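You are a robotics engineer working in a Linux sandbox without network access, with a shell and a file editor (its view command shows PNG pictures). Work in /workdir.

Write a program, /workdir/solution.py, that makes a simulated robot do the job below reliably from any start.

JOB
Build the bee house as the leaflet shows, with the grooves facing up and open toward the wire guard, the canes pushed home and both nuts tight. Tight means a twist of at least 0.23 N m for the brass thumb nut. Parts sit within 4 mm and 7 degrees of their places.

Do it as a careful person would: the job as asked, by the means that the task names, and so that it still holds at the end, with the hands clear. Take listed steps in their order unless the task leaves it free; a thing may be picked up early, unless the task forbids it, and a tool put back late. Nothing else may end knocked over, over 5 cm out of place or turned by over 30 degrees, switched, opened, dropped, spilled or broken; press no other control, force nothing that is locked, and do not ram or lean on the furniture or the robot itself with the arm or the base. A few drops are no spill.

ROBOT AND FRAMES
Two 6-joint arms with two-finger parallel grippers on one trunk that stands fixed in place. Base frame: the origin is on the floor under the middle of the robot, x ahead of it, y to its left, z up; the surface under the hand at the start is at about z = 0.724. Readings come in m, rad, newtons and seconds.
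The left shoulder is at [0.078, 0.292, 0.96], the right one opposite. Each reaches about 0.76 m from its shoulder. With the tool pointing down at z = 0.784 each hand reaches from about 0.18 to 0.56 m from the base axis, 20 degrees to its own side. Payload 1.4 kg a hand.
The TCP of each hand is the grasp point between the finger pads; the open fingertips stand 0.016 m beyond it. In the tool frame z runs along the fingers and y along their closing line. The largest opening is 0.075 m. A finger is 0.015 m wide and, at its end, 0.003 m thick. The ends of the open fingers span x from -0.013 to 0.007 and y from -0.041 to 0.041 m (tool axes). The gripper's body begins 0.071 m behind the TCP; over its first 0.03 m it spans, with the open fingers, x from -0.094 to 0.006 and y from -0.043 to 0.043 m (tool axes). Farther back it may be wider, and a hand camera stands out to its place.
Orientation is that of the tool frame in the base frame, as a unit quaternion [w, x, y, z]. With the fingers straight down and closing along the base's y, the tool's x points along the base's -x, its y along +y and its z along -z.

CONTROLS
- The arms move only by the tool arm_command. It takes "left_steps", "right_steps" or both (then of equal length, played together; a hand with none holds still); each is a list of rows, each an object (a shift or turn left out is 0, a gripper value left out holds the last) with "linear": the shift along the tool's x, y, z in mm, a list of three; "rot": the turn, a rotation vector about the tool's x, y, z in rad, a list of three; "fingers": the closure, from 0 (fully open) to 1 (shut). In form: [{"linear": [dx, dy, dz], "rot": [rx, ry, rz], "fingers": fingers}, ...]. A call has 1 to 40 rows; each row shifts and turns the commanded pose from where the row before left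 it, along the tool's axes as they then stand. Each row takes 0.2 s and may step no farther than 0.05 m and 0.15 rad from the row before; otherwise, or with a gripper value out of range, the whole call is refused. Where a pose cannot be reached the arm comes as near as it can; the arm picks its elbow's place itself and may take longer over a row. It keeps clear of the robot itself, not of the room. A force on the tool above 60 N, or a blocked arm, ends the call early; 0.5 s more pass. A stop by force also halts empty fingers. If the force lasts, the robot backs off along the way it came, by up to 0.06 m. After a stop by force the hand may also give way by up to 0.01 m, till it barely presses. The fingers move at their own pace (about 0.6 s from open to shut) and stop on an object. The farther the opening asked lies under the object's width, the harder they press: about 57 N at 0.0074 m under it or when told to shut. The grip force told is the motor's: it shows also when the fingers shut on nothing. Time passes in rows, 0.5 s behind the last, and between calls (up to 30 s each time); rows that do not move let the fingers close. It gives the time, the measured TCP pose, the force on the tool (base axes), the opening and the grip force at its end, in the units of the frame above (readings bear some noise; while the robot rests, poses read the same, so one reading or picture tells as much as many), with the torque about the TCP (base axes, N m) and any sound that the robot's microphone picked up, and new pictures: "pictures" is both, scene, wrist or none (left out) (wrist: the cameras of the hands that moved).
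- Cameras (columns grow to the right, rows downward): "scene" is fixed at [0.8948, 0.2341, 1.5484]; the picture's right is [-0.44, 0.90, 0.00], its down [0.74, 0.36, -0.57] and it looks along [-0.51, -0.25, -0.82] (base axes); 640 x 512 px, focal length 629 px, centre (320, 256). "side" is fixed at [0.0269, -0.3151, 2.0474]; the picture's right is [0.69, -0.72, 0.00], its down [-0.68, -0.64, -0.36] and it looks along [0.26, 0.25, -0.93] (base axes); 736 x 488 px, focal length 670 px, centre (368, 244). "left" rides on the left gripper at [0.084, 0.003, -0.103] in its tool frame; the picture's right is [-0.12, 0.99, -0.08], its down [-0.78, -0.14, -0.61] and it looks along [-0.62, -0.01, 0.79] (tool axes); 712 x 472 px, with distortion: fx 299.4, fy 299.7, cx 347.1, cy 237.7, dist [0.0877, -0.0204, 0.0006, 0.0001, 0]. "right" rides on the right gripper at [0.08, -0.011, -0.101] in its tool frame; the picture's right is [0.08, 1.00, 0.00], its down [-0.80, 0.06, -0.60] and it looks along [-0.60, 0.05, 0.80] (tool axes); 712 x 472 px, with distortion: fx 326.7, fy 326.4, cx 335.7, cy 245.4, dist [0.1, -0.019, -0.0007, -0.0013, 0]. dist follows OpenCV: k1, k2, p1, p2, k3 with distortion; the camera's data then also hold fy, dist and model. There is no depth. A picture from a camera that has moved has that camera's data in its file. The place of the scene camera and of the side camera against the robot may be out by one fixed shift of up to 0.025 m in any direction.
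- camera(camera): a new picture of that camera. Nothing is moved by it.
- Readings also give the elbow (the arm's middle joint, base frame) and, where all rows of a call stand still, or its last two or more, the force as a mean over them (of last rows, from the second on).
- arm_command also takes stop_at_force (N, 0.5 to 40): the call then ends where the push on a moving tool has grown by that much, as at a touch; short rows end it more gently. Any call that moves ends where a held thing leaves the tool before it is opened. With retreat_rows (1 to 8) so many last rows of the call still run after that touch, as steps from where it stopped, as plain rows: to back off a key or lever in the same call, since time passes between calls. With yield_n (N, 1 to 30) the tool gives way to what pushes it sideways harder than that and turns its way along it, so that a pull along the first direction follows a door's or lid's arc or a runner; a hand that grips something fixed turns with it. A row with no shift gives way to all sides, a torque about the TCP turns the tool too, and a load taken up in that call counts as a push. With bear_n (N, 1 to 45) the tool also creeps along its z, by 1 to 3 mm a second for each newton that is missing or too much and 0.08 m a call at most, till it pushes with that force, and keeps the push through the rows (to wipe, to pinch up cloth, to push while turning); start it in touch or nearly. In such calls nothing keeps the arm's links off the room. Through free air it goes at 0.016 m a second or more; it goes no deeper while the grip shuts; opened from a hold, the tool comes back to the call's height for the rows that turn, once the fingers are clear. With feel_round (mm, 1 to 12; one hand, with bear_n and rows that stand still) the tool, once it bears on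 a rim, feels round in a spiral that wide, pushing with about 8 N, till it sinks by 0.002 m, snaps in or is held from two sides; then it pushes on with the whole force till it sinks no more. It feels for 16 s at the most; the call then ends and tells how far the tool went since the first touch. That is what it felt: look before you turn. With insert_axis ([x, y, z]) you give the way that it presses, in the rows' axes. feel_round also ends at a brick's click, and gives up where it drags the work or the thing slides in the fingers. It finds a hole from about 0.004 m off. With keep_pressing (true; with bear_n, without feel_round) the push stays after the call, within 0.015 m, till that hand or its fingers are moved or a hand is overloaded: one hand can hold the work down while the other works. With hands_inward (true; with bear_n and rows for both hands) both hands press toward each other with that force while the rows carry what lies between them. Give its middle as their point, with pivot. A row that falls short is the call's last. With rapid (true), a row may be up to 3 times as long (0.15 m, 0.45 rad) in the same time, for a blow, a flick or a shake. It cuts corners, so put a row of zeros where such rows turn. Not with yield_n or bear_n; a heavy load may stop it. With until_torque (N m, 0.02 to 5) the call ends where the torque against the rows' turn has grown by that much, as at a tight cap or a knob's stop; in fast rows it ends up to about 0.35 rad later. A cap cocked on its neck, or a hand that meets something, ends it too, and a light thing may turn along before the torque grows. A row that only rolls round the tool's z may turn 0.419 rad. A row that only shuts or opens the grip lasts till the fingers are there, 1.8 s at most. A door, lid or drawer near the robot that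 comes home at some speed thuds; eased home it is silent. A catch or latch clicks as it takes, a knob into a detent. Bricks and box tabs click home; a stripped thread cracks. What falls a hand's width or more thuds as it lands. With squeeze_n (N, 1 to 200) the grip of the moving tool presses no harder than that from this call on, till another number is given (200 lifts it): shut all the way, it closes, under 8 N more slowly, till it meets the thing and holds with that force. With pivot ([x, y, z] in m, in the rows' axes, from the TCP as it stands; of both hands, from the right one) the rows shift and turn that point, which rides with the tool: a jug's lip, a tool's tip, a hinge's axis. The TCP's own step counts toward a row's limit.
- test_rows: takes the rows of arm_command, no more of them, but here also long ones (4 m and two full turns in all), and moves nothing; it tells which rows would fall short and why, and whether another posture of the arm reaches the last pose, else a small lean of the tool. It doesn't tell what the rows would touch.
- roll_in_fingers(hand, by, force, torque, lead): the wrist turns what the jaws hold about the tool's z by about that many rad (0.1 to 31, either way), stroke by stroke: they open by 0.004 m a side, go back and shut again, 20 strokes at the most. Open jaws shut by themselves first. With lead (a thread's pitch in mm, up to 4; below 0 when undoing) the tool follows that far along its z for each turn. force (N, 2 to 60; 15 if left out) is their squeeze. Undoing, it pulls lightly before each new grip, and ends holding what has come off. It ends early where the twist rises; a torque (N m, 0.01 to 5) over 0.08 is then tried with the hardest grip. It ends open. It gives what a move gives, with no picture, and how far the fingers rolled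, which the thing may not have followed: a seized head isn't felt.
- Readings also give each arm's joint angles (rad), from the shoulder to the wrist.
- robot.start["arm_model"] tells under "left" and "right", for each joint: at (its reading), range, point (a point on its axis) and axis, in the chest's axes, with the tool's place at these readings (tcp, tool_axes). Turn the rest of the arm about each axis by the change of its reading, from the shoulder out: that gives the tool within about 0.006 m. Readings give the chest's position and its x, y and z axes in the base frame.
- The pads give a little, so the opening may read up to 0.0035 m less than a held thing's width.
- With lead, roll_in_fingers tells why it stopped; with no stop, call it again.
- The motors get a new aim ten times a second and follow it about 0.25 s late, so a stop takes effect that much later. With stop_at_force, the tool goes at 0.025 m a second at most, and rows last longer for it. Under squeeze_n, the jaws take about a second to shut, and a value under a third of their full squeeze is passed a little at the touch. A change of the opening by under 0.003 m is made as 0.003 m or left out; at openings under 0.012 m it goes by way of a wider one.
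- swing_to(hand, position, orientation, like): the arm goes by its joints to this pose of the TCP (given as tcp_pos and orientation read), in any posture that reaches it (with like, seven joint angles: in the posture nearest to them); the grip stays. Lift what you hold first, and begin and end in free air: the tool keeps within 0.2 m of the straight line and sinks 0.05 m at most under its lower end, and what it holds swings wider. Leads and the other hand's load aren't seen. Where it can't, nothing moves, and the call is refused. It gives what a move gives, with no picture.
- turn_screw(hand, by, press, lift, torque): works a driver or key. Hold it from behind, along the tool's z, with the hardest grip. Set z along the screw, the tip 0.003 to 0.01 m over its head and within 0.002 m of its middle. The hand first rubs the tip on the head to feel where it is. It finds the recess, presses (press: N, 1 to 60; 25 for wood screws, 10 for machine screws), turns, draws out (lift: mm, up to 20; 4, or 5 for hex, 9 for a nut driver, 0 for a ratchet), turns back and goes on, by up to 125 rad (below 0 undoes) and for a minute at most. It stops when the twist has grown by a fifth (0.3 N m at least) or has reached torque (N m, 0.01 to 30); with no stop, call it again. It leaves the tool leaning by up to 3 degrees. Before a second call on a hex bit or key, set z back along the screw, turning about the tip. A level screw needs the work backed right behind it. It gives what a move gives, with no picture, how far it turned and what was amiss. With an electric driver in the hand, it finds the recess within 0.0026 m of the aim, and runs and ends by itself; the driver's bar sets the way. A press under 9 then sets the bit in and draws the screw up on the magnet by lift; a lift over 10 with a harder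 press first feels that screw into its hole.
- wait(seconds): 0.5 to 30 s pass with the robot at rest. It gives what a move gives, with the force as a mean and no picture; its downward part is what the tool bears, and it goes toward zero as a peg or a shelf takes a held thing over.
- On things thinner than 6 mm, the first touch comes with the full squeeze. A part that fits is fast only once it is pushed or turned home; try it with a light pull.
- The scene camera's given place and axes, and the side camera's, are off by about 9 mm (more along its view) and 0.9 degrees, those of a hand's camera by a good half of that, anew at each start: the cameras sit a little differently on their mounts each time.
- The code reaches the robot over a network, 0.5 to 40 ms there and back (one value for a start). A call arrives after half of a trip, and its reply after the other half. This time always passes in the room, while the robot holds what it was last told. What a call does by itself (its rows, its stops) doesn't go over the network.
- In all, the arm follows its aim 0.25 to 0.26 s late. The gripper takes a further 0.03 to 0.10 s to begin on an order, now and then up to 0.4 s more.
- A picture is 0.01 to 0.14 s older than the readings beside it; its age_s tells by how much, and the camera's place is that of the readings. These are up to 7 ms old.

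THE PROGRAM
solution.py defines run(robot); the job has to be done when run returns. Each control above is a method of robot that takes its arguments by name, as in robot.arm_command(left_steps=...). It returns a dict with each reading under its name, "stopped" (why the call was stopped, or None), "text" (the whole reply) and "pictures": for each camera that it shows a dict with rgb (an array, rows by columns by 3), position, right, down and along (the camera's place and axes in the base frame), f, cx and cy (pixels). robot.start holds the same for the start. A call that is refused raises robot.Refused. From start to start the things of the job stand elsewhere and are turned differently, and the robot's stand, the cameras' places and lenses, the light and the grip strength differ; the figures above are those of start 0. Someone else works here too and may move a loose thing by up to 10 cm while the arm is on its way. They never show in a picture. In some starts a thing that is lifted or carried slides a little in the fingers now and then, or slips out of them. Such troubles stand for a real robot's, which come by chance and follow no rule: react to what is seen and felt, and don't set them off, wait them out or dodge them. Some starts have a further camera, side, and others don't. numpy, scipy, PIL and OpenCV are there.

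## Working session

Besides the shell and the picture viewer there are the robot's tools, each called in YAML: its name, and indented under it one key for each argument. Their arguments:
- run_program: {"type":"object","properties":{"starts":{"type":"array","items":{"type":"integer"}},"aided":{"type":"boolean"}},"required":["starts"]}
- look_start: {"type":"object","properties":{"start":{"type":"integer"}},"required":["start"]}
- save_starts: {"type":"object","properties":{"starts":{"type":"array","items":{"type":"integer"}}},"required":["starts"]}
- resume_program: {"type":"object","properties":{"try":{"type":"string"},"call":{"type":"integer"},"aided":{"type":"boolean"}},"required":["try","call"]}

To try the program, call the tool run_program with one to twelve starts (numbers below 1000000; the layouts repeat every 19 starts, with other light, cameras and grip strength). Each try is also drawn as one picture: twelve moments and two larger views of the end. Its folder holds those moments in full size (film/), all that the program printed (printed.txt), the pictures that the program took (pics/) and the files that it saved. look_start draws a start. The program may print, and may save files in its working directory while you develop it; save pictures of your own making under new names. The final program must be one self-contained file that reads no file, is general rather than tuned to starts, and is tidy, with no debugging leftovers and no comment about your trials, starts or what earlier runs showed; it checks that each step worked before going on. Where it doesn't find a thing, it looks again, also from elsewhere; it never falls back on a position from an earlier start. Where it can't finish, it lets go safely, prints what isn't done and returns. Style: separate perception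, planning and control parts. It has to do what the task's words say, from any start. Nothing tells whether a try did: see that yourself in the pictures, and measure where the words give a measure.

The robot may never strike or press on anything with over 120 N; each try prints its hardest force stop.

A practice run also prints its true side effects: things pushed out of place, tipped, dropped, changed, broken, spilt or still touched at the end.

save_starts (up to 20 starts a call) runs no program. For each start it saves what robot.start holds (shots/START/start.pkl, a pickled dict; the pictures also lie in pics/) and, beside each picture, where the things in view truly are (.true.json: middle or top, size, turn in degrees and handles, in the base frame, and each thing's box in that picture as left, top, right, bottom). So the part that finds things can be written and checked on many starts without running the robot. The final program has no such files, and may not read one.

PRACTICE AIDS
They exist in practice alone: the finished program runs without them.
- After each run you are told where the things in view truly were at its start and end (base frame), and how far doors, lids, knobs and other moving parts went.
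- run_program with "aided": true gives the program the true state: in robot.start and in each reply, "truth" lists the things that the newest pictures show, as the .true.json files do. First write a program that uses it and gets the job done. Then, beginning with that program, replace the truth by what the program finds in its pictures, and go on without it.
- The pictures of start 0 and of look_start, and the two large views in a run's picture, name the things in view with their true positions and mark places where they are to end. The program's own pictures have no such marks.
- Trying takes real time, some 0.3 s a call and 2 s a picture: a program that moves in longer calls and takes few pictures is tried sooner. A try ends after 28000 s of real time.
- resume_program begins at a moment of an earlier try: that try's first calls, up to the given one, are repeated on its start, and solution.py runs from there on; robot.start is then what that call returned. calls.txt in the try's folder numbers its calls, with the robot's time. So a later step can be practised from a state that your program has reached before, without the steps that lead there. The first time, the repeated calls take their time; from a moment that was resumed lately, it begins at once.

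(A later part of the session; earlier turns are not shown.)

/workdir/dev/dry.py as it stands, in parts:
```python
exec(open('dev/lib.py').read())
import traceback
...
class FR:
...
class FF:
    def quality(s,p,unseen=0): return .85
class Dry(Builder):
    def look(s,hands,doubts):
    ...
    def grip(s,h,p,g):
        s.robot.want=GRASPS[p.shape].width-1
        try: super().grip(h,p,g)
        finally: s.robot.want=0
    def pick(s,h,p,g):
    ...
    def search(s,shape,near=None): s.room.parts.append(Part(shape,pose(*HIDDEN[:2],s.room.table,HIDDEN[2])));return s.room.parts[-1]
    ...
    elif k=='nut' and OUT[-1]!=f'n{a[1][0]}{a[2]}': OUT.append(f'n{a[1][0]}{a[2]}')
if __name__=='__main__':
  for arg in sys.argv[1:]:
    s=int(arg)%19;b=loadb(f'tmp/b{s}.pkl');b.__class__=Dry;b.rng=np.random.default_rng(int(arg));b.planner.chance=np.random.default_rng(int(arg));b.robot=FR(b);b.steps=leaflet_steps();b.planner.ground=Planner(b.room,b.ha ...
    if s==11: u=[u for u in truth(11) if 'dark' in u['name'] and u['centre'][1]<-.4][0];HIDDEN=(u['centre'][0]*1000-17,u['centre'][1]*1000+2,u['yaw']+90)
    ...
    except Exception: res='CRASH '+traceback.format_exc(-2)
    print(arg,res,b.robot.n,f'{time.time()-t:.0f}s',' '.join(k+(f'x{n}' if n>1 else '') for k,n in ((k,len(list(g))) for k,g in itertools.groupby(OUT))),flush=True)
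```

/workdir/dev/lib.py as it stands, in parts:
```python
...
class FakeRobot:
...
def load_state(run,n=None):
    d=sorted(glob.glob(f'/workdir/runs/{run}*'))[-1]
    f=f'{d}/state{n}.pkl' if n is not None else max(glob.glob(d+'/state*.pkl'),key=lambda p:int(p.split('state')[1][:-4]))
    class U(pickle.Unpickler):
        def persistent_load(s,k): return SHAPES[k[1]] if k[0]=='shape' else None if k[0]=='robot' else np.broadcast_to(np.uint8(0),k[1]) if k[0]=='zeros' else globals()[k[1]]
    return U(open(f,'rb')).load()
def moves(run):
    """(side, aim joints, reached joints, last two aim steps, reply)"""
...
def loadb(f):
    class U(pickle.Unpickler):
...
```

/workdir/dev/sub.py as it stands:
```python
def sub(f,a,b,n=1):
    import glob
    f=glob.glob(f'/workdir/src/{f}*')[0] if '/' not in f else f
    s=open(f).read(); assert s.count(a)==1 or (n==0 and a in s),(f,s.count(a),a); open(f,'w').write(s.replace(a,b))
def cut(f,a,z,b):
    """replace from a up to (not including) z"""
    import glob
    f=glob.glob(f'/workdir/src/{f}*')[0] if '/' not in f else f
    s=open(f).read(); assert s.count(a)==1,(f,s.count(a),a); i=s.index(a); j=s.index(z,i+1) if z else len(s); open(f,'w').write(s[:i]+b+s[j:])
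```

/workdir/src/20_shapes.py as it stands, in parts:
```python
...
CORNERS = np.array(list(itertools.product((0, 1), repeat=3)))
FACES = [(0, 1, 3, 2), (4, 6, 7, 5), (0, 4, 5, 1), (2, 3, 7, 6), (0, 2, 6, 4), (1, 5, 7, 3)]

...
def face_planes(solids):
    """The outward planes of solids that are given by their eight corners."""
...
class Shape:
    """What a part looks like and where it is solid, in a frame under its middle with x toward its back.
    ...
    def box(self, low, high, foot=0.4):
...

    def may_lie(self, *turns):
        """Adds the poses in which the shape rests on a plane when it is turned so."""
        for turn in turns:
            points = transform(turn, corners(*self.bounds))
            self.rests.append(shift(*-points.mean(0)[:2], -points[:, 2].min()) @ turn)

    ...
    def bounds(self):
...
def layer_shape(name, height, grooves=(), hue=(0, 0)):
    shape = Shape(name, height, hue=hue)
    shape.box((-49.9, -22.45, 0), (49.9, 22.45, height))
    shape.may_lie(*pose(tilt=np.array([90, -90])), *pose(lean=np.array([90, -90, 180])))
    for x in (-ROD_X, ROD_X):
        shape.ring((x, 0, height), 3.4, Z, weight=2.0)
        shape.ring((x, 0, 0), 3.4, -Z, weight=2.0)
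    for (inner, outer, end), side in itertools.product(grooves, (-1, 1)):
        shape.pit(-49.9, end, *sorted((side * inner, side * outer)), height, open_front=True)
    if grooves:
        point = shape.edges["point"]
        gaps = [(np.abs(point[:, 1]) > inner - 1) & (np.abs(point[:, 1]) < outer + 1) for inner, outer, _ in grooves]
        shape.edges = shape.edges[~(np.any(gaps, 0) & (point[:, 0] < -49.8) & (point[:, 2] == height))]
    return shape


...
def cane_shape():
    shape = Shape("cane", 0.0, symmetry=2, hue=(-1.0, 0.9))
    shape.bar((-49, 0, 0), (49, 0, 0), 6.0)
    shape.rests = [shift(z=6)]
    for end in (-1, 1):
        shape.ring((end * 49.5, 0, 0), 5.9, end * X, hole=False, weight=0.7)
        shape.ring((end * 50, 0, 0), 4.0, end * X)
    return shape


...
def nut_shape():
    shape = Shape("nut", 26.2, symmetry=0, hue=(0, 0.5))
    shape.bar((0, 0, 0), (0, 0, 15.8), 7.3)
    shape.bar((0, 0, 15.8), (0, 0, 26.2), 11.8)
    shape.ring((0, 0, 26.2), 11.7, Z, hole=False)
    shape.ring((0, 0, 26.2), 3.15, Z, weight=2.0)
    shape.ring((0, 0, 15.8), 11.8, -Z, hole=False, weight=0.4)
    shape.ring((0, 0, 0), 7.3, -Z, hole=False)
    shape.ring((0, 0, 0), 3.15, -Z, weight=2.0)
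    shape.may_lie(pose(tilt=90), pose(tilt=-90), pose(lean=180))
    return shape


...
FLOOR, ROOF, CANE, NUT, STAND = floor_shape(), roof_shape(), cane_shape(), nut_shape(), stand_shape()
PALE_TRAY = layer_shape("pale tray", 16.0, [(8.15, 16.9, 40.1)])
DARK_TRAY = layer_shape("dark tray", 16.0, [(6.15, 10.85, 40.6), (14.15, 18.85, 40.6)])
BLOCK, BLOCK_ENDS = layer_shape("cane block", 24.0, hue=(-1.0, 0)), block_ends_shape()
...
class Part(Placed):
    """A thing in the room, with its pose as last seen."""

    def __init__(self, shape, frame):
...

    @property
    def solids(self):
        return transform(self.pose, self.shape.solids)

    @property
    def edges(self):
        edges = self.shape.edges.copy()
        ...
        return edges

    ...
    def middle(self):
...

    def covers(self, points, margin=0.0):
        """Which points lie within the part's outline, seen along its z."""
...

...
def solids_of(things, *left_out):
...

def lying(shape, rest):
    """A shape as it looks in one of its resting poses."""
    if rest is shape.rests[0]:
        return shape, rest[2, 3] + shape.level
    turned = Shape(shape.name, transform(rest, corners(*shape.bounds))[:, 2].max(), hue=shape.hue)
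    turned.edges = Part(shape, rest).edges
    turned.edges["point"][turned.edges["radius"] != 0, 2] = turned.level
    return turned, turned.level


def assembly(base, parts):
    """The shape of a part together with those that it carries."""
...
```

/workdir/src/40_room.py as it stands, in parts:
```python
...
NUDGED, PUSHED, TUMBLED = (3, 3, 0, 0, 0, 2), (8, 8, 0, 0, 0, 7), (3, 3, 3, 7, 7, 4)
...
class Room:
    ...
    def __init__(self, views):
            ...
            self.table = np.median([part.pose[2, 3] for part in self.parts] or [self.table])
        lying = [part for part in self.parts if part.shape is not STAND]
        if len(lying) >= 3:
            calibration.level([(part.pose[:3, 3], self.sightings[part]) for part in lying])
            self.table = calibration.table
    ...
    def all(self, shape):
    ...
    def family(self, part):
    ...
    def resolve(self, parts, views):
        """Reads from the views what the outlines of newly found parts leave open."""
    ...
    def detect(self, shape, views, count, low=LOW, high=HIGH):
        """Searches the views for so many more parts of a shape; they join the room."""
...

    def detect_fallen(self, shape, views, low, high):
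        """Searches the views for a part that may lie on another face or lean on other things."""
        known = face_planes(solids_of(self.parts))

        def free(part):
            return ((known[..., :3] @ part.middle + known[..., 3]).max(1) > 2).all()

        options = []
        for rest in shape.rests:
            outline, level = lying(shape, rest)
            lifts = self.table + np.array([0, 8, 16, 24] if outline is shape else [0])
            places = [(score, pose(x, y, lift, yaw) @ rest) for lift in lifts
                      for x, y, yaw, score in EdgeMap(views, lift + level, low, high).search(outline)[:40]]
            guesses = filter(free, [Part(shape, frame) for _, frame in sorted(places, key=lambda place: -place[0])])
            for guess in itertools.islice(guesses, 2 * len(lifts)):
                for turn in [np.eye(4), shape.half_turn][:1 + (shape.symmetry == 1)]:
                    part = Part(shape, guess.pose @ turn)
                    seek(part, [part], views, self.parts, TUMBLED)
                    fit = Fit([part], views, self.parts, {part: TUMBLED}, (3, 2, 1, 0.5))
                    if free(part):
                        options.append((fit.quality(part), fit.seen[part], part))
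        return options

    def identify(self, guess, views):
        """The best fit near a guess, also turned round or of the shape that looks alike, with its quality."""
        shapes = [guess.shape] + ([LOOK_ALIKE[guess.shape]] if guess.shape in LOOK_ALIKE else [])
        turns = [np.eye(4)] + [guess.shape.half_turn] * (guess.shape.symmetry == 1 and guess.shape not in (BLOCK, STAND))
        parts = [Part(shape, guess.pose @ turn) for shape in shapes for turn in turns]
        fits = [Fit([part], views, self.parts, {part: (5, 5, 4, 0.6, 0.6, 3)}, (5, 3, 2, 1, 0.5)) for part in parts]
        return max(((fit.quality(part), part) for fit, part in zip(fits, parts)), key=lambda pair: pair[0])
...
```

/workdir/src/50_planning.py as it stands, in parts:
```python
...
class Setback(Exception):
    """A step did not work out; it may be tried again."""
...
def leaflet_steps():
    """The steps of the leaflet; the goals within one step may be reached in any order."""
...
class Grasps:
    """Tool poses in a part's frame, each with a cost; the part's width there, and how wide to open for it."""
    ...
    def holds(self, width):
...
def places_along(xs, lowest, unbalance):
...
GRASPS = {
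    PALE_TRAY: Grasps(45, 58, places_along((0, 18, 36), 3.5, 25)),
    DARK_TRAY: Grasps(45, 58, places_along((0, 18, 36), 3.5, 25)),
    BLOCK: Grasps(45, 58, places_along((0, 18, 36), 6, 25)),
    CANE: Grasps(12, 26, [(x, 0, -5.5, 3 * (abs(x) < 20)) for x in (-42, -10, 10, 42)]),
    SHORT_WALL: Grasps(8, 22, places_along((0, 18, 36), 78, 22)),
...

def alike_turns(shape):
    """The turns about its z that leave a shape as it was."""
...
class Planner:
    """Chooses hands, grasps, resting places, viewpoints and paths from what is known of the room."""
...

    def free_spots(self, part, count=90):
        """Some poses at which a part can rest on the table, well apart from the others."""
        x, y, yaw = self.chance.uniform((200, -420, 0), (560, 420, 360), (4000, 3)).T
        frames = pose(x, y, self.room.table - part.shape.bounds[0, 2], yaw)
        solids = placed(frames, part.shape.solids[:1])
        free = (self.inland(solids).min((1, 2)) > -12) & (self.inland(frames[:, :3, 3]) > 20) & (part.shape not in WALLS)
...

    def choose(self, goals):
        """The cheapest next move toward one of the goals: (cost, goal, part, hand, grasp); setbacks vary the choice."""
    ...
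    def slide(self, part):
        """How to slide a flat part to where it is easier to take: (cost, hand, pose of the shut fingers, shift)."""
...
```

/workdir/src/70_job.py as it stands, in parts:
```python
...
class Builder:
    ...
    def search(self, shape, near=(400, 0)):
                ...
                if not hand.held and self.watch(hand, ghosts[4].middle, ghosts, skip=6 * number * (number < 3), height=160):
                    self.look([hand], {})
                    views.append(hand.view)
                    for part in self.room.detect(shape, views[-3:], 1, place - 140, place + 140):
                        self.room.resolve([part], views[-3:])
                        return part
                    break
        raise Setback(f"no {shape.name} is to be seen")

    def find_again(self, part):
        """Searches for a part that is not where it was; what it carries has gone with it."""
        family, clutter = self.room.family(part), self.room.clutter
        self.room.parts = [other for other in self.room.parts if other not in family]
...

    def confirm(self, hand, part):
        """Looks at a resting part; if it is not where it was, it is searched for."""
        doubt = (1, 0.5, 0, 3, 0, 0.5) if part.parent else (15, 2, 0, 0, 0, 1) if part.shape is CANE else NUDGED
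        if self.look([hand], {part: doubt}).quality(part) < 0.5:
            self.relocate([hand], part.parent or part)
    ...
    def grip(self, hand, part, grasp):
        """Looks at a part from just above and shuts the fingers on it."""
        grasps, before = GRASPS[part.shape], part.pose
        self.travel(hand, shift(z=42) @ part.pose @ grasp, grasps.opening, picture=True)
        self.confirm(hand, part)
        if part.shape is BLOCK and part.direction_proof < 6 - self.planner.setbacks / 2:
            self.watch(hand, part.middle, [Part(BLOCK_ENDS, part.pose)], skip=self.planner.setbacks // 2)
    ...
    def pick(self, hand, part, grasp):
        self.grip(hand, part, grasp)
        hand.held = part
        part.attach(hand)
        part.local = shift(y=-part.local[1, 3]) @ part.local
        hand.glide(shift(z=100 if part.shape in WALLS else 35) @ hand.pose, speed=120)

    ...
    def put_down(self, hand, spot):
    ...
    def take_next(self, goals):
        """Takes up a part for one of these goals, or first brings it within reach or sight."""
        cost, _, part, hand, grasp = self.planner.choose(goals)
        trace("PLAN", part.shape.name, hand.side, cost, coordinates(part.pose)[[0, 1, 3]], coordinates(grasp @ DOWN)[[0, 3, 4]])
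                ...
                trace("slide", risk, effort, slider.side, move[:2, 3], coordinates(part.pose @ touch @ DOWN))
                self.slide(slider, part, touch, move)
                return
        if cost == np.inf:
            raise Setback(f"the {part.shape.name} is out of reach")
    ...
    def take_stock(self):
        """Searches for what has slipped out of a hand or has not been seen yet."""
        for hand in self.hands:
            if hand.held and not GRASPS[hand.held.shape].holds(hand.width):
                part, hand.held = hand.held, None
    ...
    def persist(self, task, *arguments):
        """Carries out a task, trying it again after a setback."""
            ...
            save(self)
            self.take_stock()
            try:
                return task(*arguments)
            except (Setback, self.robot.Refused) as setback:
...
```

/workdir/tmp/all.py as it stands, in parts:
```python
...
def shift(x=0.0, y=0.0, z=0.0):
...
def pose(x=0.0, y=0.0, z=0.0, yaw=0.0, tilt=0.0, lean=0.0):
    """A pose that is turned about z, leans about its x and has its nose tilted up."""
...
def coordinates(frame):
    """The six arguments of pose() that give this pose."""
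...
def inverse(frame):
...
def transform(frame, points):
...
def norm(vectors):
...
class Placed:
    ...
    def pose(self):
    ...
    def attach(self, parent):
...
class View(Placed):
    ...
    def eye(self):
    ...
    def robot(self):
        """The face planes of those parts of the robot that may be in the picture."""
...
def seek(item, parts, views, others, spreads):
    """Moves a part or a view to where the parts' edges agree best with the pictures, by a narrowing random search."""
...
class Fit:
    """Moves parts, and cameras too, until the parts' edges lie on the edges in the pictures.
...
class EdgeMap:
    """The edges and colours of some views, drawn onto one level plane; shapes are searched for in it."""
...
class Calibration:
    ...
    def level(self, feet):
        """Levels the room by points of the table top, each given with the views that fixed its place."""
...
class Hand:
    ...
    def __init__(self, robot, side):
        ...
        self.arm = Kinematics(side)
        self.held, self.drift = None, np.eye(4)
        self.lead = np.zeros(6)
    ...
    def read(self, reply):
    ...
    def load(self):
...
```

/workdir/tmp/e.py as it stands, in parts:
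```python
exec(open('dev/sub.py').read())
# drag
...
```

View /workdir/tmp/a.png

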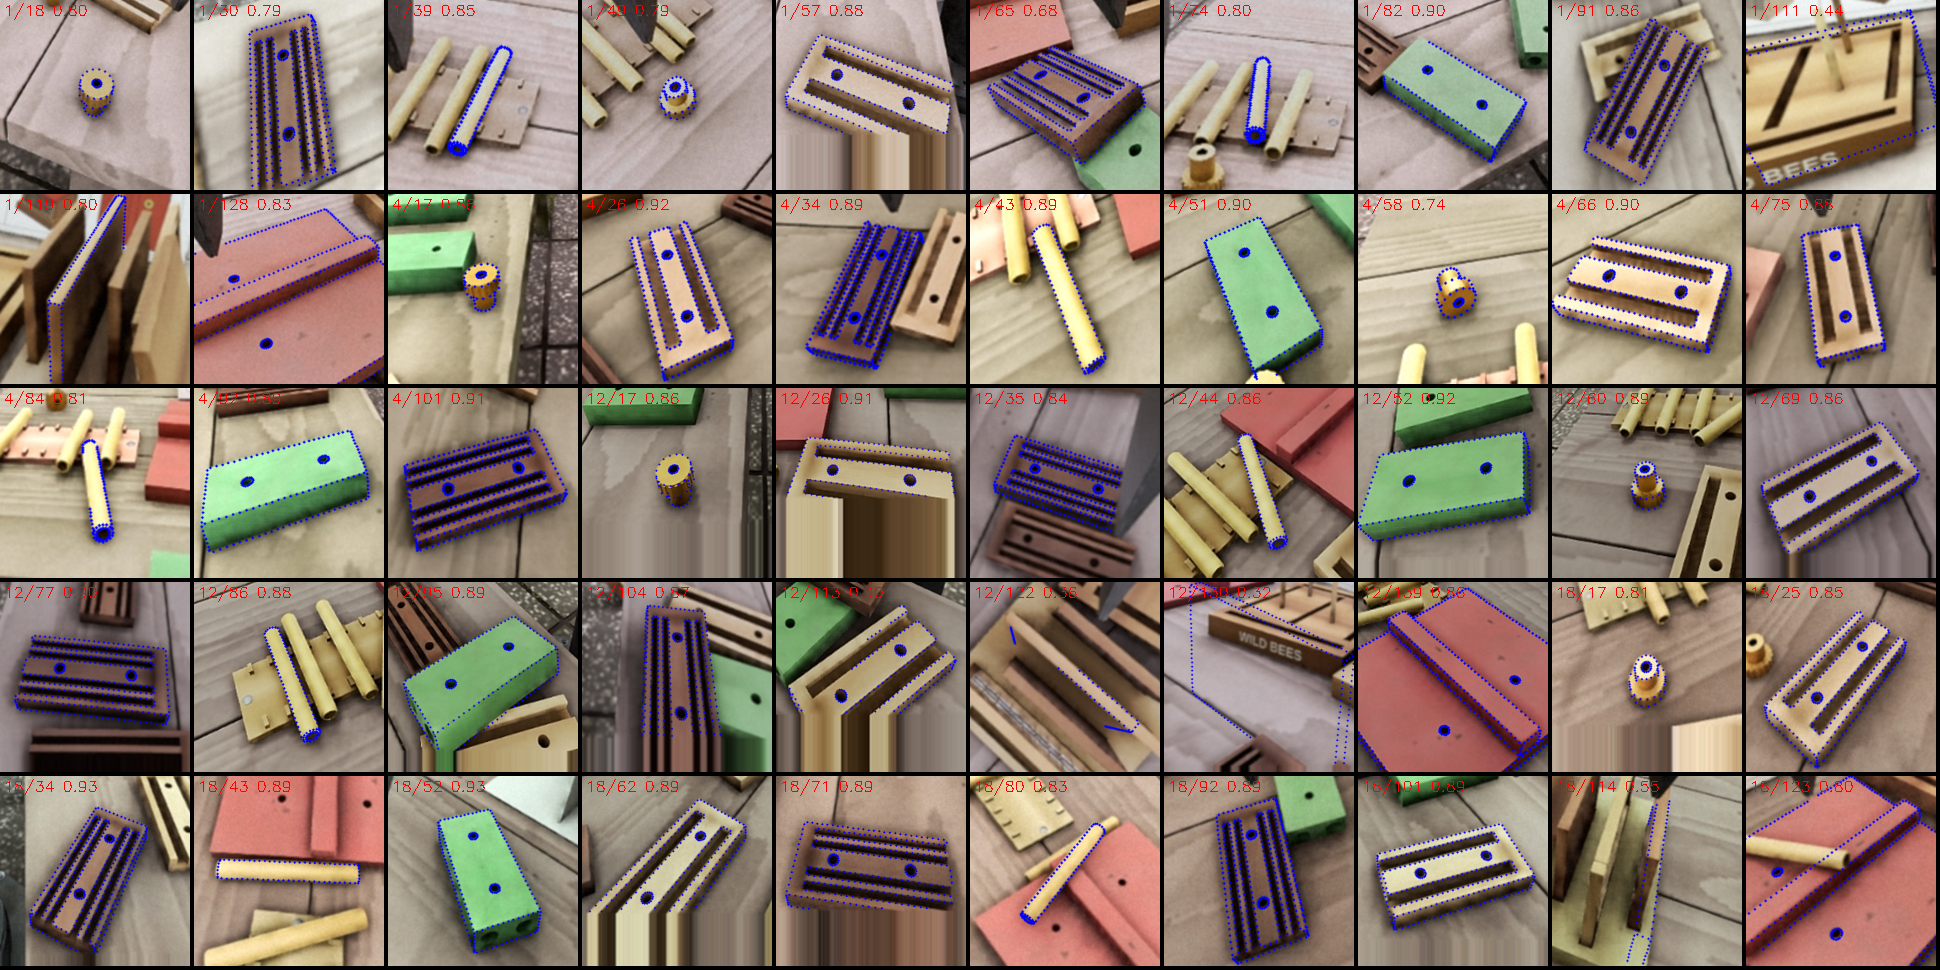

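```bash
cd /workdir && cat > tmp/ed.py <<'EOF'
exec(open('dev/sub.py').read())
sub('20','''    shape.rests = [shift(z=6)]
''','')
sub('20','''        """Adds the poses in which the shape rests on a plane when it is turned so."""
        for turn in turns:
''','''        """Adds the poses in which the shape rests when it has fallen: on both its ends, then leaning so."""
        for turn in [pose(tilt=90), pose(tilt=-90), *pose(lean=np.array(leans))]:
''')
sub('20','def may_lie(self, *turns)','def may_lie(self, *leans)')
sub('20','shape.may_lie(*pose(tilt=np.array([90, -90])), *pose(lean=np.array([90, -90, 180])))','shape.may_lie(90, -90, *[180] * bool(grooves))')
sub('20','shape.may_lie(pose(tilt=90), pose(tilt=-90), pose(lean=180))','shape.may_lie(180)')
cut('20','def lying(shape, rest):','def assembly(base, parts):','''def lying(shape, rest):
    """A shape as it looks in one of its fallen poses."""
    edges = Part(shape, rest).edges
    upper = (np.maximum(edges["face"], edges["other"])[:, 2] > 0.5) | (edges["radius"] != 0)
    turned = Shape(shape.name, np.median(edges["point"][upper & (np.abs(edges["tangent"][:, 2]) < 0.1), 2]), hue=shape.hue)
    turned.edges = edges
    return turned


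''')
sub('20','''    def covers(self, points, margin=0.0):''','''    @property
    def face(self):
        """Which of its shape's resting poses the part is nearest to; 0 is upright."""
        return int(np.argmax([rest[2, :3] @ self.pose[2, :3] for rest in self.shape.rests]))

    def covers(self, points, margin=0.0):''')
cut('40','    def detect_fallen(','    def identify(','''    def detect_fallen(self, shape, views, low, high):
        """Searches some views for one more part that may lie on any face or lean on other things."""
        known, evidence = face_planes(solids_of(self.parts)), {}

        def free(frame):
            return ((known[..., :3] @ Part(shape, frame).middle + known[..., 3]).max(1) > 2).all()

        for face, rest in enumerate(shape.rests):
            outline, lifts = (lying(shape, rest), [0]) if face else (shape, [0, 8, 16, 24])
            places = [(score, pose(x, y, height, yaw)) for height in self.table + np.array(lifts)
                      for x, y, yaw, score in EdgeMap(views, height + outline.level, low, high).search(outline)[:40]]
            frames = [frame for _, frame in sorted(places, key=lambda place: -place[0]) if free(frame @ rest)]
            turns = [np.eye(4)] + [shape.half_turn] * (outline.symmetry == 1)
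            for frame, turn in itertools.product(frames[:2 * len(lifts) + 1], turns):
                part = Part(shape, frame @ turn @ rest)
                seek(part, [part], views, self.parts, TUMBLED)
                fit = Fit([part], views, self.parts, {part: TUMBLED}, (3, 2, 1, 0.5))
                if fit.quality(part) > 0.66 and free(part.pose):
                    evidence[part] = (fit.quality(part) - 0.6) * fit.seen[part]
        found = sorted(evidence, key=evidence.get)[-1:]
        for part in found:
            x, y, z, yaw = coordinates(part.pose)[:4]
            trace("detect fallen", shape.name, evidence[part], coordinates(part.pose), self.table)
            if part.pose[2, 2] > 0.9993 and abs(z - self.table) < 2.5:
                part.pose = pose(x, y, (z + self.table) / 2, yaw)
        self.parts += found
        return found

''')
sub('40','''        lying = [part for part in self.parts if part.shape is not STAND]
        if len(lying) >= 3:
            calibration.level([(part.pose[:3, 3], self.sightings[part]) for part in lying])''','''        flat = [part for part in self.parts if part.shape is not STAND]
        if len(flat) >= 3:
            calibration.level([(part.pose[:3, 3], self.sightings[part]) for part in flat])''')
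sub('50','''def alike_turns(shape):''','''def grasps_on(shape, face):
    """The grasps of a shape that rests so; those of a fallen one slant enough for a quarter turn."""
    if not face:
        return GRASPS[shape]
    rest = shape.rests[0 if face in ENDS else face]
    low, high = max(np.sort(transform(rest, shape.boxes), 1), key=lambda box: box[1, 2])
    places = places_along([max(high[0] - 14, 0)], high[2] - 12.5, 99)
    grasps = Grasps(high[1] - low[1], GRASPS[shape].opening, places, tilts=(-55, -50, -45, -30, -15, 0, 20, 35, 40, 45))
    grasps.tools = inverse(rest) @ grasps.tools
    return grasps


def alike_turns(shape):''')
sub('20','''FACES = [(0, 1, 3, 2)''','''ENDS = [1, 2]
FACES = [(0, 1, 3, 2)''')
sub('50','''    def free_spots(self, part, count=90):
        """Some poses at which a part can rest on the table, well apart from the others."""
        x, y, yaw = self.chance.uniform((200, -420, 0), (560, 420, 360), (4000, 3)).T
        frames = pose(x, y, self.room.table - part.shape.bounds[0, 2], yaw)
''','''    def free_spots(self, part, faces=(0,), count=90):
        """Some poses at which a part can rest on the table, well apart from the others."""
        x, y, yaw = self.chance.uniform((200, -420, 0), (560, 420, 360), (4000, 3)).T
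        rests = np.array(part.shape.rests)[np.resize(faces, len(x))]
        frames = pose(x, y, self.room.table - part.shape.bounds[0, 2], yaw) @ rests
''')
sub('50','''    def choose(self, goals):''','''    def righting(self, part):
        """The next move of a fallen part on its way onto an end and from there upright: (hand, grasp, spot)."""
        def taking(frames):
            return np.array([self.taking(hand, part, frames, tools) for hand in self.hands])

        spots, onward = self.free_spots(part), np.zeros(1)
        for faces in [ENDS] + [[part.face]] * (part.face not in ENDS):
            tools, targets, spots = grasps_on(part.shape, faces[0]).tools, spots, self.free_spots(part, faces)
            turned, moved = taking(targets) + onward[:, None], taking(spots)
            onward = (moved + turned.min(1, keepdims=True, initial=np.inf)).min((0, 2)) + self.REGRASP
        frames = part.pose @ alike_turns(part.shape)
        costs = taking(frames)[:, :, None] + np.concatenate([turned, moved + onward[:, None]], 1)[:, None]
        if costs.min(initial=np.inf) == np.inf:
            raise Setback(f"the {part.shape.name} cannot be set upright")
        side, turn, spot, number = np.unravel_index(costs.argmin(), costs.shape)
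        trace("righting", part.shape.name, part.face, costs.min(), spot < len(targets))
        part.pose = frames[turn]
        return self.hands[side], tools[number], np.concatenate([targets, spots])[spot]

    def choose(self, goals):''')
sub('70','''                    self.look([hand], {})
                    views.append(hand.view)
                    for part in self.room.detect(shape, views[-3:], 1, place - 140, place + 140):
                        self.room.resolve([part], views[-3:])
                        return part
                    break
''','''                    self.look([hand], {})
                    views, area = views[-2:] + [hand.view], (place - 140, place + 140)
                    found = len(views) > 1 and self.room.detect_fallen(shape, views, *area)
                    if found := found or number > 1 and self.room.detect(shape, views, 1, *area):
                        self.room.resolve(found, views)
                        return found[0]
                    break
''')
cut('70','''        family, clutter = self.room.family(part), self.room.clutter''','''    def confirm(''','''        family, parts, clutter = self.room.family(part), self.room.parts, self.room.clutter
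        self.room.parts = [other for other in parts if other not in family]
        self.room.clutter = np.concatenate([clutter, solids_of(family)])
        try:
            found = self.search(assembly(part, family), part.middle[:2])
        finally:
            self.room.parts, self.room.clutter = parts, clutter
        part.pose, part.direction_proof, part.failed_grasps = found.pose, found.direction_proof, []

''')
sub('70','''        if self.look([hand], {part: doubt}).quality(part) < 0.5:''','''        if self.look([hand], {part: TUMBLED if part.face else doubt}).quality(part) < 0.5:''')
sub('70','''grasps, before = GRASPS[part.shape], part.pose''','''grasps, before = grasps_on(part.shape, part.face), part.pose''')
sub('70','''if part.shape is BLOCK and part.direction_proof <''','''if part.shape is BLOCK and not part.face and part.direction_proof <''')
sub('70','''        hand.held = part
        part.attach(hand)
        part.local = shift(y=-part.local[1, 3]) @ part.local
''','''        hand.held, hand.held_width = part, hand.width
        part.attach(hand)
        part.local = shift(y=-transform(inverse(hand.pose), part.middle)[1]) @ part.local
''')
sub('70','''if hand.held and not GRASPS[hand.held.shape].holds(hand.width):''','''if hand.held and hand.width < hand.held_width / 2:''')
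sub('60','''self.held, self.drift = None, np.eye(4)''','''self.held, self.held_width, self.drift = None, 0.0, np.eye(4)''')
sub('70','''        """Takes up a part for one of these goals, or first brings it within reach or sight."""
''','''        """Takes up a part for one of these goals, or first sets it upright or brings it within reach."""
        for part in self.room.parts:
            if part.face and not part.parent:
                hand, grasp, spot = self.planner.righting(part)
                self.pick(hand, part, grasp)
                return self.put_down(hand, spot)
''')
sub('70','''                self.slide(slider, part, touch, move)
                return
''','''                return self.slide(slider, part, touch, move)
''')
sub('70','''            self.take_stock()
            try:
''','''            try:
                self.take_stock()
''')
s=open('dev/lib.py').read()
s=s.replace('''    return U(open(f,'rb')).load()
def why''','''    b=U(open(f,'rb')).load();b.room.__dict__.setdefault('astray',set())
    for p in b.room.parts: p.__dict__.setdefault('failed_grasps',[])
    for h in b.hands: h.__dict__.setdefault('held_width',h.width)
    return b
def why''')
open('dev/lib.py','w').write(s)
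EOF
python3 tmp/ed.py; cat > tmp/r1.py <<'EOF'
src=open('dev/dry.py').read();exec(src[:src.index("if __name__")])
_t=trace
def trace(*a):
    if a[0]=='righting': OUT.append(f'f{a[2]}{"T" if a[4] else "m"}{a[3]:.0f}')
    else: _t(*a)
for arg in sys.argv[1:]:
  for shape,face in ((NUT,1),(NUT,3),(PALE_TRAY,3),(DARK_TRAY,5),(BLOCK,4)):
    s=int(arg)%19;b=loadb(f'tmp/b{s}.pkl');b.__class__=Dry;b.rng=np.random.default_rng(int(arg));b.robot=FR(b);b.steps=leaflet_steps();b.planner.ground=Planner(b.room,b.hands).ground;OUT=[];t=time.time()
    for h in b.hands: h.robot=b.robot;h.aim=h.reading
    p=b.room.all(shape)[0];p.pose=p.pose@shape.rests[face]
    try:
        for i in range(6):
            if p.face: b.persist(b.take_next,None)
        res='OK' if not p.face else 'LOOP'
    except Setback as e: res='FAIL';OUT=OUT[:3]
    except Exception: res='CRASH '+traceback.format_exc(-1)
    print(arg,shape.name,face,res,f'{time.time()-t:.0f}s',*OUT,flush=True)
EOF
sed -i 's/s.robot.want=GRASPS\[p.shape\].width-1/s.robot.want=grasps_on(p.shape,p.face).width-1/' dev/dry.py
./py tmp/r1.py 0 1 2 3 > tmp/o1.txt 2>&1 & ./py tmp/r1.py 4 5 6 7 > tmp/o2.txt 2>&1; wait; cat tmp/o1.txt tmp/o2.txt | cut -c1-200
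```

```text
0 nut 1 OK 1s f1T1
0 nut 3 OK 2s f3T14 f1T4
0 pale tray 3 OK 3s f3m15 f3T8 f2T0
0 dark tray 5 OK 7s f5m17 f5T8 f2T1
0 cane block 4 OK 8s f4m15 f4T7 f1T1
1 nut 1 OK 1s f1T0
1 nut 3 OK 2s f3T10 f1T3
1 pale tray 3 OK 2s f3T8 f2T2
1 dark tray 5 OK 8s f5m16 f5T8 f2T1
1 cane block 4 OK 3s f4T9 f2T0
2 nut 1 OK 1s f1T4
2 nut 3 OK 3s f3T25 f2T5
2 pale tray 3 OK 2s f3T7 f1T0
2 dark tray 5 OK 2s f5T13 f1T3
2 cane block 4 OK 2s f4T7 f2T0
3 nut 1 OK 1s !!the nut cannot be set upright f1T2
3 nut 3 OK 5s !!the nut cannot be set upright !!the nut cannot be set upright f3T38 f1m16 f1T1
3 pale tray 3 OK 6s f3m14 f3T8 f2T2
3 dark tray 5 OK 7s f5m20 f5T8 f2T1
3 cane block 4 OK 3s f4T7 f2T0
4 nut 1 OK 1s f1m20 f2T3
4 nut 3 OK 4s f3m48 !!the nut cannot be set upright f3m31 f3T27 f1T1
4 pale tray 3 OK 2s f3T8 f1T0
4 dark tray 5 OK 7s f5m15 f5T8 f2T0
4 cane block 4 OK 2s f4T7 f1T0
5 nut 1 FAIL 5s !!the nut cannot be set upright !!the nut cannot be set upright !!the nut cannot be set upright
5 nut 3 CRASH Traceback (most recent call last):
  File "/workdir/src/50_planning.py", line 288, in choose
    for goal in goals:
                ^^^^^
TypeError: 'NoneType' object is not iterable
 11s f3m34 f3T29 f2T9 !!no free way for the right hand
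5 pale tray 3 OK 6s f3m14 f3T8 f1T1
5 dark tray 5 OK 3s f5T13 f1T1
5 cane block 4 OK 5s f4m14 f4T7 f1T0
6 nut 1 FAIL 3s !!the nut cannot be set upright !!the nut cannot be set upright !!the nut cannot be set upright
6 nut 3 OK 8s f3T29 f2m9 f2T1
6 pale tray 3 OK 3s f3T9 f2T1
6 dark tray 5 OK 4s f5T9 f2T0
6 cane block 4 OK 2s f4T8 f2T0
7 nut 1 FAIL 5s !!the nut cannot be set upright !!the nut cannot be set upright !!the nut cannot be set upright
7 nut 3 OK 4s f3T22 f2m17 f1T1
7 pale tray 3 OK 2s f3T7 f2T0
7 dark tray 5 OK 4s f5T8 f1T1
7 cane block 4 OK 5s f4m14 f4T8 f1T1
```

```bash
cd /workdir && grep -n -E "SETBACK|PLAN" runs/046_start4/trace.txt | tail -3 | cut -c1-150; ls runs/046_start4 | grep state | tr '\n' ' '; cat dev/e8.py; sed -n 1,3p runs/046_start4/calls.txt | cut -c1-150; cat tr sm
```

```text
11:8 PLAN pale tray right 1.84 [290.7 -397.6 102.3] [22.5 180.0 30.0]
26:20 PLAN dark tray right 1.90 [237.8 -516.4 91.1] [22.5 180.0 30.0]
31:25 SETBACK the right hand was held up
state20.pkl state25.pkl state8.pkl def main(robot):
    self=b=load('/workdir/runs/040_start1/state30.pkl',robot)
    del b.__dict__['floor'];b.planner.setbacks=0
    b.steps=[leaflet_steps()[8][1:]]
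    b.hands[0].glide(shift(z=45)@b.hands[0].pose)
    b.build();b.withdraw()
1 3.6 s arm_command
2 6.8 s arm_command
3 9.2 s arm_command
#!/bin/bash
cd /workdir; d=$(ls -d runs/${1}* | tail -1); cat $d/trace.txt
#!/usr/bin/env python3
# compact summary of traces: sm RUNPREFIX
import sys,glob,re
for d in sorted(glob.glob(f'/workdir/runs/{sys.argv[1]}*')):
    out=[];L=open(d+'/trace.txt').read().split('\n');turns=0
    for i,l in enumerate(L):
        w=l.split()
        if len(w)<2: continue
        if w[1]=='PLAN':
            s=[k for k,x in enumerate(w) if x in('left','right')][0];c=float(w[s+1])
            out.append(f"| {w[0]}:{''.join(x[0] for x in w[2:s]).upper()}{w[s][0]}"+(f'({c:.0f})' if c>5 else ''))
        elif w[1]=='fed':
            if w[2]=='0': out.append('f1')
            else: out[-1]='f'+str(int(w[2])+1)
        elif w[1]=='pushed': out.append('P')
        elif w[1]=='stroke': out.append(f'| {w[0]}:drag')
        elif w[1]=='slide': out.append('slide')
        elif w[1]=='nut': turns+=1
        elif w[1]=='turned' and w[2]=='True' and 'turned' not in L[i+1]: out.append(f'{w[0]}:N{turns}={w[4]}');turns=0
        elif w[1]=='SETBACK': out.append('\n   !!'+l.replace('SETBACK ',''))
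        elif w[1]=='Traceback': out.append('\n'+'\n'.join(L[i:]));break
    print(d.split('/')[-1],' '.join(out))
```

```bash
cd /workdir && cat >> dev/rec.py <<'EOF'
def resumed(robot,*cases):
    for run,n in cases:
        b=load(f'/workdir/runs/{run}/state{n}.pkl',robot)
        if all(norm(h.reading[:3,3]-1000*np.array(robot.start[h.side+'_tcp_pos']))<3 for h in b.hands if h.side+'_tcp_pos' in robot.start):
            b.room.__dict__.setdefault('astray',set())
            for p in b.room.parts: p.__dict__.setdefault('failed_grasps',[])
            for h in b.hands: h.__dict__.setdefault('held_width',GRASPS[h.held.shape].width if h.held else 0);h.picture=None
            trace('resumed',run,n);return b
EOF
cat > dev/e11.py <<'EOF'
def main(robot):
    b=resumed(robot,('046_start4',25),('047_start18',17),('047_start12',60),('047_start1',49))
    if hasattr(b,'dropped'): b.search(*b.dropped[:2]);b.room.missing=lambda:[];del b.dropped;globals()['save']=lambda b:0
    b.take_stock()
    for i in range(6):
        if any(p.face for p in b.room.parts): b.persist(b.take_next,b.steps[0])
EOF
./mk e11
```

```text
2352 solution.py
```

resume_program:
  try: "046_start4"
  call: 25

```text
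start 4: the program ran to its end; ended at 162 s after 19 calls; force stops 0; side effects: none; picture: runs/048_start4/film.png
truly, at the start (base frame, m): bee house floor middle [0.515, -0.153, 0.785], turned 69.0 degrees; pale nest tray middle [0.278, -0.396, 0.73], turned 12.0 degrees; pale nest tray middle [0.332, -0.164, 0.73], turned 64.0 degrees; pale nest tray middle [0.407, 0.264, 0.73], turned 124.0 degrees; dark nest tray middle [0.343, -0.08, 0.73], turned 90.0 degrees; dark nest tray middle [0.225, -0.514, 0.73], turned 1.0 degrees; dark nest tray middle [0.311, -0.271, 0.73], turned -76.0 degrees; cane block middle [0.384, 0.022, 0.734], turned 79.0 degrees; cane block middle [0.384, 0.117, 0.734], turned 78.0 degrees; bamboo cane middle [0.614, 0.233, 0.734], turned -103.0 degrees; bamboo cane middle [0.588, 0.208, 0.734], turned -103.0 degrees; bamboo cane middle [0.599, 0.171, 0.734], turned -103.0 degrees; bamboo cane middle [0.597, 0.139, 0.734], turned -104.0 degrees; short wall middle [0.484, -0.3, 0.773], turned -13.0 degrees; long wall middle [0.465, -0.382, 0.773], turned -13.0 degrees; short wall middle [0.471, -0.355, 0.773], turned -13.0 degrees
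truly, at the end (base frame, m): bee house floor middle [0.515, -0.153, 0.785], turned 69.0 degrees; pale nest tray middle [0.499, -0.184, 0.756], turned 69.0 degrees; pale nest tray middle [0.332, -0.164, 0.73], turned 64.0 degrees; pale nest tray middle [0.407, 0.264, 0.73], turned 124.0 degrees; dark nest tray middle [0.343, -0.08, 0.73], turned 90.0 degrees; dark nest tray middle [0.307, -0.414, 0.73], turned 144.0 degrees; dark nest tray middle [0.311, -0.271, 0.73], turned -76.0 degrees; cane block middle [0.384, 0.022, 0.734], turned 79.0 degrees; cane block middle [0.384, 0.117, 0.734], turned 78.0 degrees; bamboo cane middle [0.614, 0.233, 0.734], turned -103.0 degrees; bamboo cane middle [0.588, 0.208, 0.734], turned -103.0 degrees; bamboo cane middle [0.599, 0.171, 0.734], turned -103.0 degrees; bamboo cane middle [0.597, 0.139, 0.734], turned -104.0 degrees; short wall middle [0.484, -0.3, 0.773], turned -13.0 degrees; long wall middle [0.465, -0.382, 0.773], turned -13.0 degrees; short wall middle [0.471, -0.355, 0.773], turned -13.0 degrees
real 68 in calls 58 calls 20
```

resume_program:
  try: "047_start18"
  call: 17

```text
start 18: the program ran to its end; ended at 169 s after 28 calls; force stops 0; side effects: bee cane on the floor; picture: runs/049_start18/film.png
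truly, at the start (base frame, m): bee house floor middle [0.534, -0.028, 0.78], turned -78.0 degrees; pale nest tray middle [0.316, -0.095, 0.725], turned -98.0 degrees; pale nest tray middle [0.364, -0.227, 0.725], turned 1.0 degrees; pale nest tray middle [0.343, 0.372, 0.725], turned -12.0 degrees; dark nest tray middle [0.307, 0.247, 0.725], turned -88.0 degrees; dark nest tray middle [0.327, -0.335, 0.725], turned -70.0 degrees; dark nest tray middle [0.292, 0.071, 0.725], turned -86.0 degrees; cane block middle [0.362, 0.0, 0.729], turned -94.0 degrees; cane block middle [0.342, -0.45, 0.729], turned -19.0 degrees; bamboo cane middle [0.485, 0.4, 0.729], turned -86.0 degrees; bamboo cane middle [0.487, 0.369, 0.729], turned -86.0 degrees; bamboo cane middle [0.489, 0.336, 0.729], turned -86.0 degrees; bamboo cane middle [0.501, 0.285, 0.729], turned -86.0 degrees; short wall middle [0.516, -0.149, 0.768], turned 4.0 degrees; long wall middle [0.518, -0.177, 0.768], turned 4.0 degrees; short wall middle [0.52, -0.205, 0.768], turned 4.0 degrees
truly, at the end (base frame, m): bee house floor middle [0.534, -0.028, 0.78], turned -78.0 degrees; pale nest tray middle [0.316, -0.095, 0.725], turned -98.0 degrees; pale nest tray middle [0.364, -0.227, 0.725], turned 1.0 degrees; pale nest tray middle [0.343, 0.372, 0.725], turned -12.0 degrees; dark nest tray middle [0.307, 0.247, 0.725], turned -88.0 degrees; dark nest tray middle [0.327, -0.335, 0.725], turned -70.0 degrees; dark nest tray middle [0.292, 0.071, 0.725], turned -86.0 degrees; cane block middle [0.362, 0.0, 0.729], turned -94.0 degrees; cane block middle [0.342, -0.45, 0.729], turned -19.0 degrees; bamboo cane middle [0.823, 0.774, 0.003], turned -15.0 degrees; bamboo cane middle [0.487, 0.369, 0.729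], turned -86.0 degrees; bamboo cane middle [0.489, 0.336, 0.729], turned -86.0 degrees; bamboo cane middle [0.501, 0.285, 0.729], turned -86.0 degrees; short wall middle [0.516, -0.149, 0.768], turned 4.0 degrees; long wall middle [0.518, -0.177, 0.768], turned 4.0 degrees; short wall middle [0.52, -0.205, 0.768], turned 4.0 degrees
real 81 in calls 69 calls 29
```

```bash
cd /workdir && for r in 048 049; do ./tr $r | grep -v -E "worth|trim" | cut -c1-170; done
```

```text
0 resumed 046_start4 25
1     look r [-0.51 0.99 0.10] daay:0.87/317 shll:0.85/108 wack:0.89/91 loll:0.88/75 lend:0.93/78
2     look r [-0.05 0.45 0.94] daay:0.93/318 flor:0.85/519 paay:0.86/159 paay:0.82/166 wird:0.80/88
2 detect fallen dark tray 33.36 [289.4 -429.1 746.9 -99.5 0.86 -89.6] 724.69
2 righting dark tray 4 7.30 True
3     look r [-1.3 -0.54 0.69] *daay:0.83/48 daay:0.46/115 loll:0.78/65 shll:0.72/55 wack:0.78/71
4    at grip [0.74 0.54 0.44]
5    width 15.00
7     look r [-1.1 -0.87 0.62] *daay:0.87/39 flor:0.81/512 roof:0.80/233 paay:0.74/136 cack:0.91/86
10     look r [-1.2 -0.14 0.41] *daay:0.57/44 flor:0.83/517 roof:0.80/234 paay:0.78/145 cack:0.91/77
10 righting dark tray 2 0.27 True
11     look r [0.23 -0.84 1.2] *daay:0.82/320 roof:0.83/242 flor:0.56/40 cack:0.90/78 daay:0.69/38
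12    at grip [0.99 -1.1 -0.60]
13    width 44.10
16     look r [-0.99 1.6 1.4] *daay:0.84/328 wack:0.77/104 daay:0.84/59 shll:0.65/45 lend:0.89/48
19     look r [-0.70 0.69 1.6] *daay:0.86/323 wack:0.76/102 shll:0.63/42 lend:0.89/46 daay:0.81/35
0 resumed 047_start18 17
1     look l [-0.52 1.2 -0.34] cane:0.16/37 paay:0.88/244 roof:0.87/159 cane:0.82/75 cane:0.70/72
2     look l [-0.84 0.60 -0.06] cane:0.14/30 paay:0.85/231 daay:0.83/126 roof:0.84/85 cane:0.82/66
2 detect fallen nut 19.96 [400.4 387.8 746.3 75.1 -178.4 0.32] 719.70
2 righting nut 3 39.91 True
3     look l [-0.28 -1.8 -0.33] *nuut:0.81/49 cane:0.83/60 paay:0.94/209 roof:0.81/123 cane:0.83/67
4    at grip [0.48 0.67 -1.0]
5    width 13.50
7     look l [1.2 0.80 1.5] *nuut:0.18/47 paay:0.71/135 paay:0.78/227 wird:0.61/83 wack:0.70/67
10     look l [0.05 0.63 1.3] *nuut:0.83/76 paay:0.80/235 daay:0.45/274 paay:0.61/49 wird:0.65/84
10 righting nut 2 17.77 False
12     look r [-0.44 -0.52 0.26] *nuut:0.82/65 paay:0.88/197 paay:0.87/115 roof:0.73/145 flor:0.74/109
13    at grip [-0.68 1.9 0.31]
14    width 21.60
16     look r [0.44 0.48 0.58] *nuut:0.60/49 daay:0.88/180 roof:0.76/221 flor:0.80/307 daay:0.88/58
19     look r [-1.1 1.6 0.18] *nuut:0.82/65 daay:0.88/170 roof:0.75/264 flor:0.81/342 cack:0.88/124
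19 righting nut 2 1.07 True
21     look l [0.41 1.3 1.1] *nuut:0.77/63 daay:0.90/238 roof:0.24/233 daay:0.85/72 flor:0.79/233
22    at grip [1.4 -0.86 0.43]
23    width 21.30
25     look l [-0.91 -2.1 0.48] *nuut:0.82/44 roof:0.32/31 cane:0.37/44 daay:0.95/295 paay:0.84/202
28     look l [-0.98 -1.9 0.40] *nuut:0.84/43 roof:0.48/42 cane:0.40/50 daay:0.94/301 paay:0.78/138
```

```bash
cd /workdir && ./dry 4 5 8 10 | cut -c1-420; ./mk full
```

```text
4 OK 332 70s PTr DTr PTr DTr PTr DTr(9) DTr CBr CBl(8) CBr strokex2 @419,-123,-6 Clx4 stroke @381,-24,0 SWrx3 WGr LWr Rr Nl Nl(15) Nr nl31 nr30 nl31
5 FAIL 286 61s PTr DTr PTr DTr DTl(10) DTl PTl(9) PTl CBr CBl(9) CBl gap-0 stroke @428,-13,5 Clx4 gap-0 stroke @375,-10,2 SWrx3 WGr LWr Rl(7) Rl Nl Nl(inf) !!the nut is out of reach Nl(inf) !!the nut is out of reach Nl(inf) !!the nut is out of reach Nl(inf) !!
8 OK 359 74s PTr DTr(9) DTr DTl(8) DTr PTl(9) PTr DTr(9) DTr PTr(9) PTr CBr CBl(8) CBr stroke @415,-75,0 Clx4 stroke @368,-21,-3 SWrx3 WGr LWr Rr(11) Rl Nlx2 nr30 nl30 nr30
10 OK 352 70s DTr PTr DTl(9) DTl PTr(13) PTr DTl(9) DTr PTl(15) PTl CBr CBl(8) CBr stroke @416,-36,-3 Clx4 stroke @393,-40,-3 SWrx3 WGr LWr Rl(10) Nl Nl(31) Nr nr31
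2347 solution.py
```

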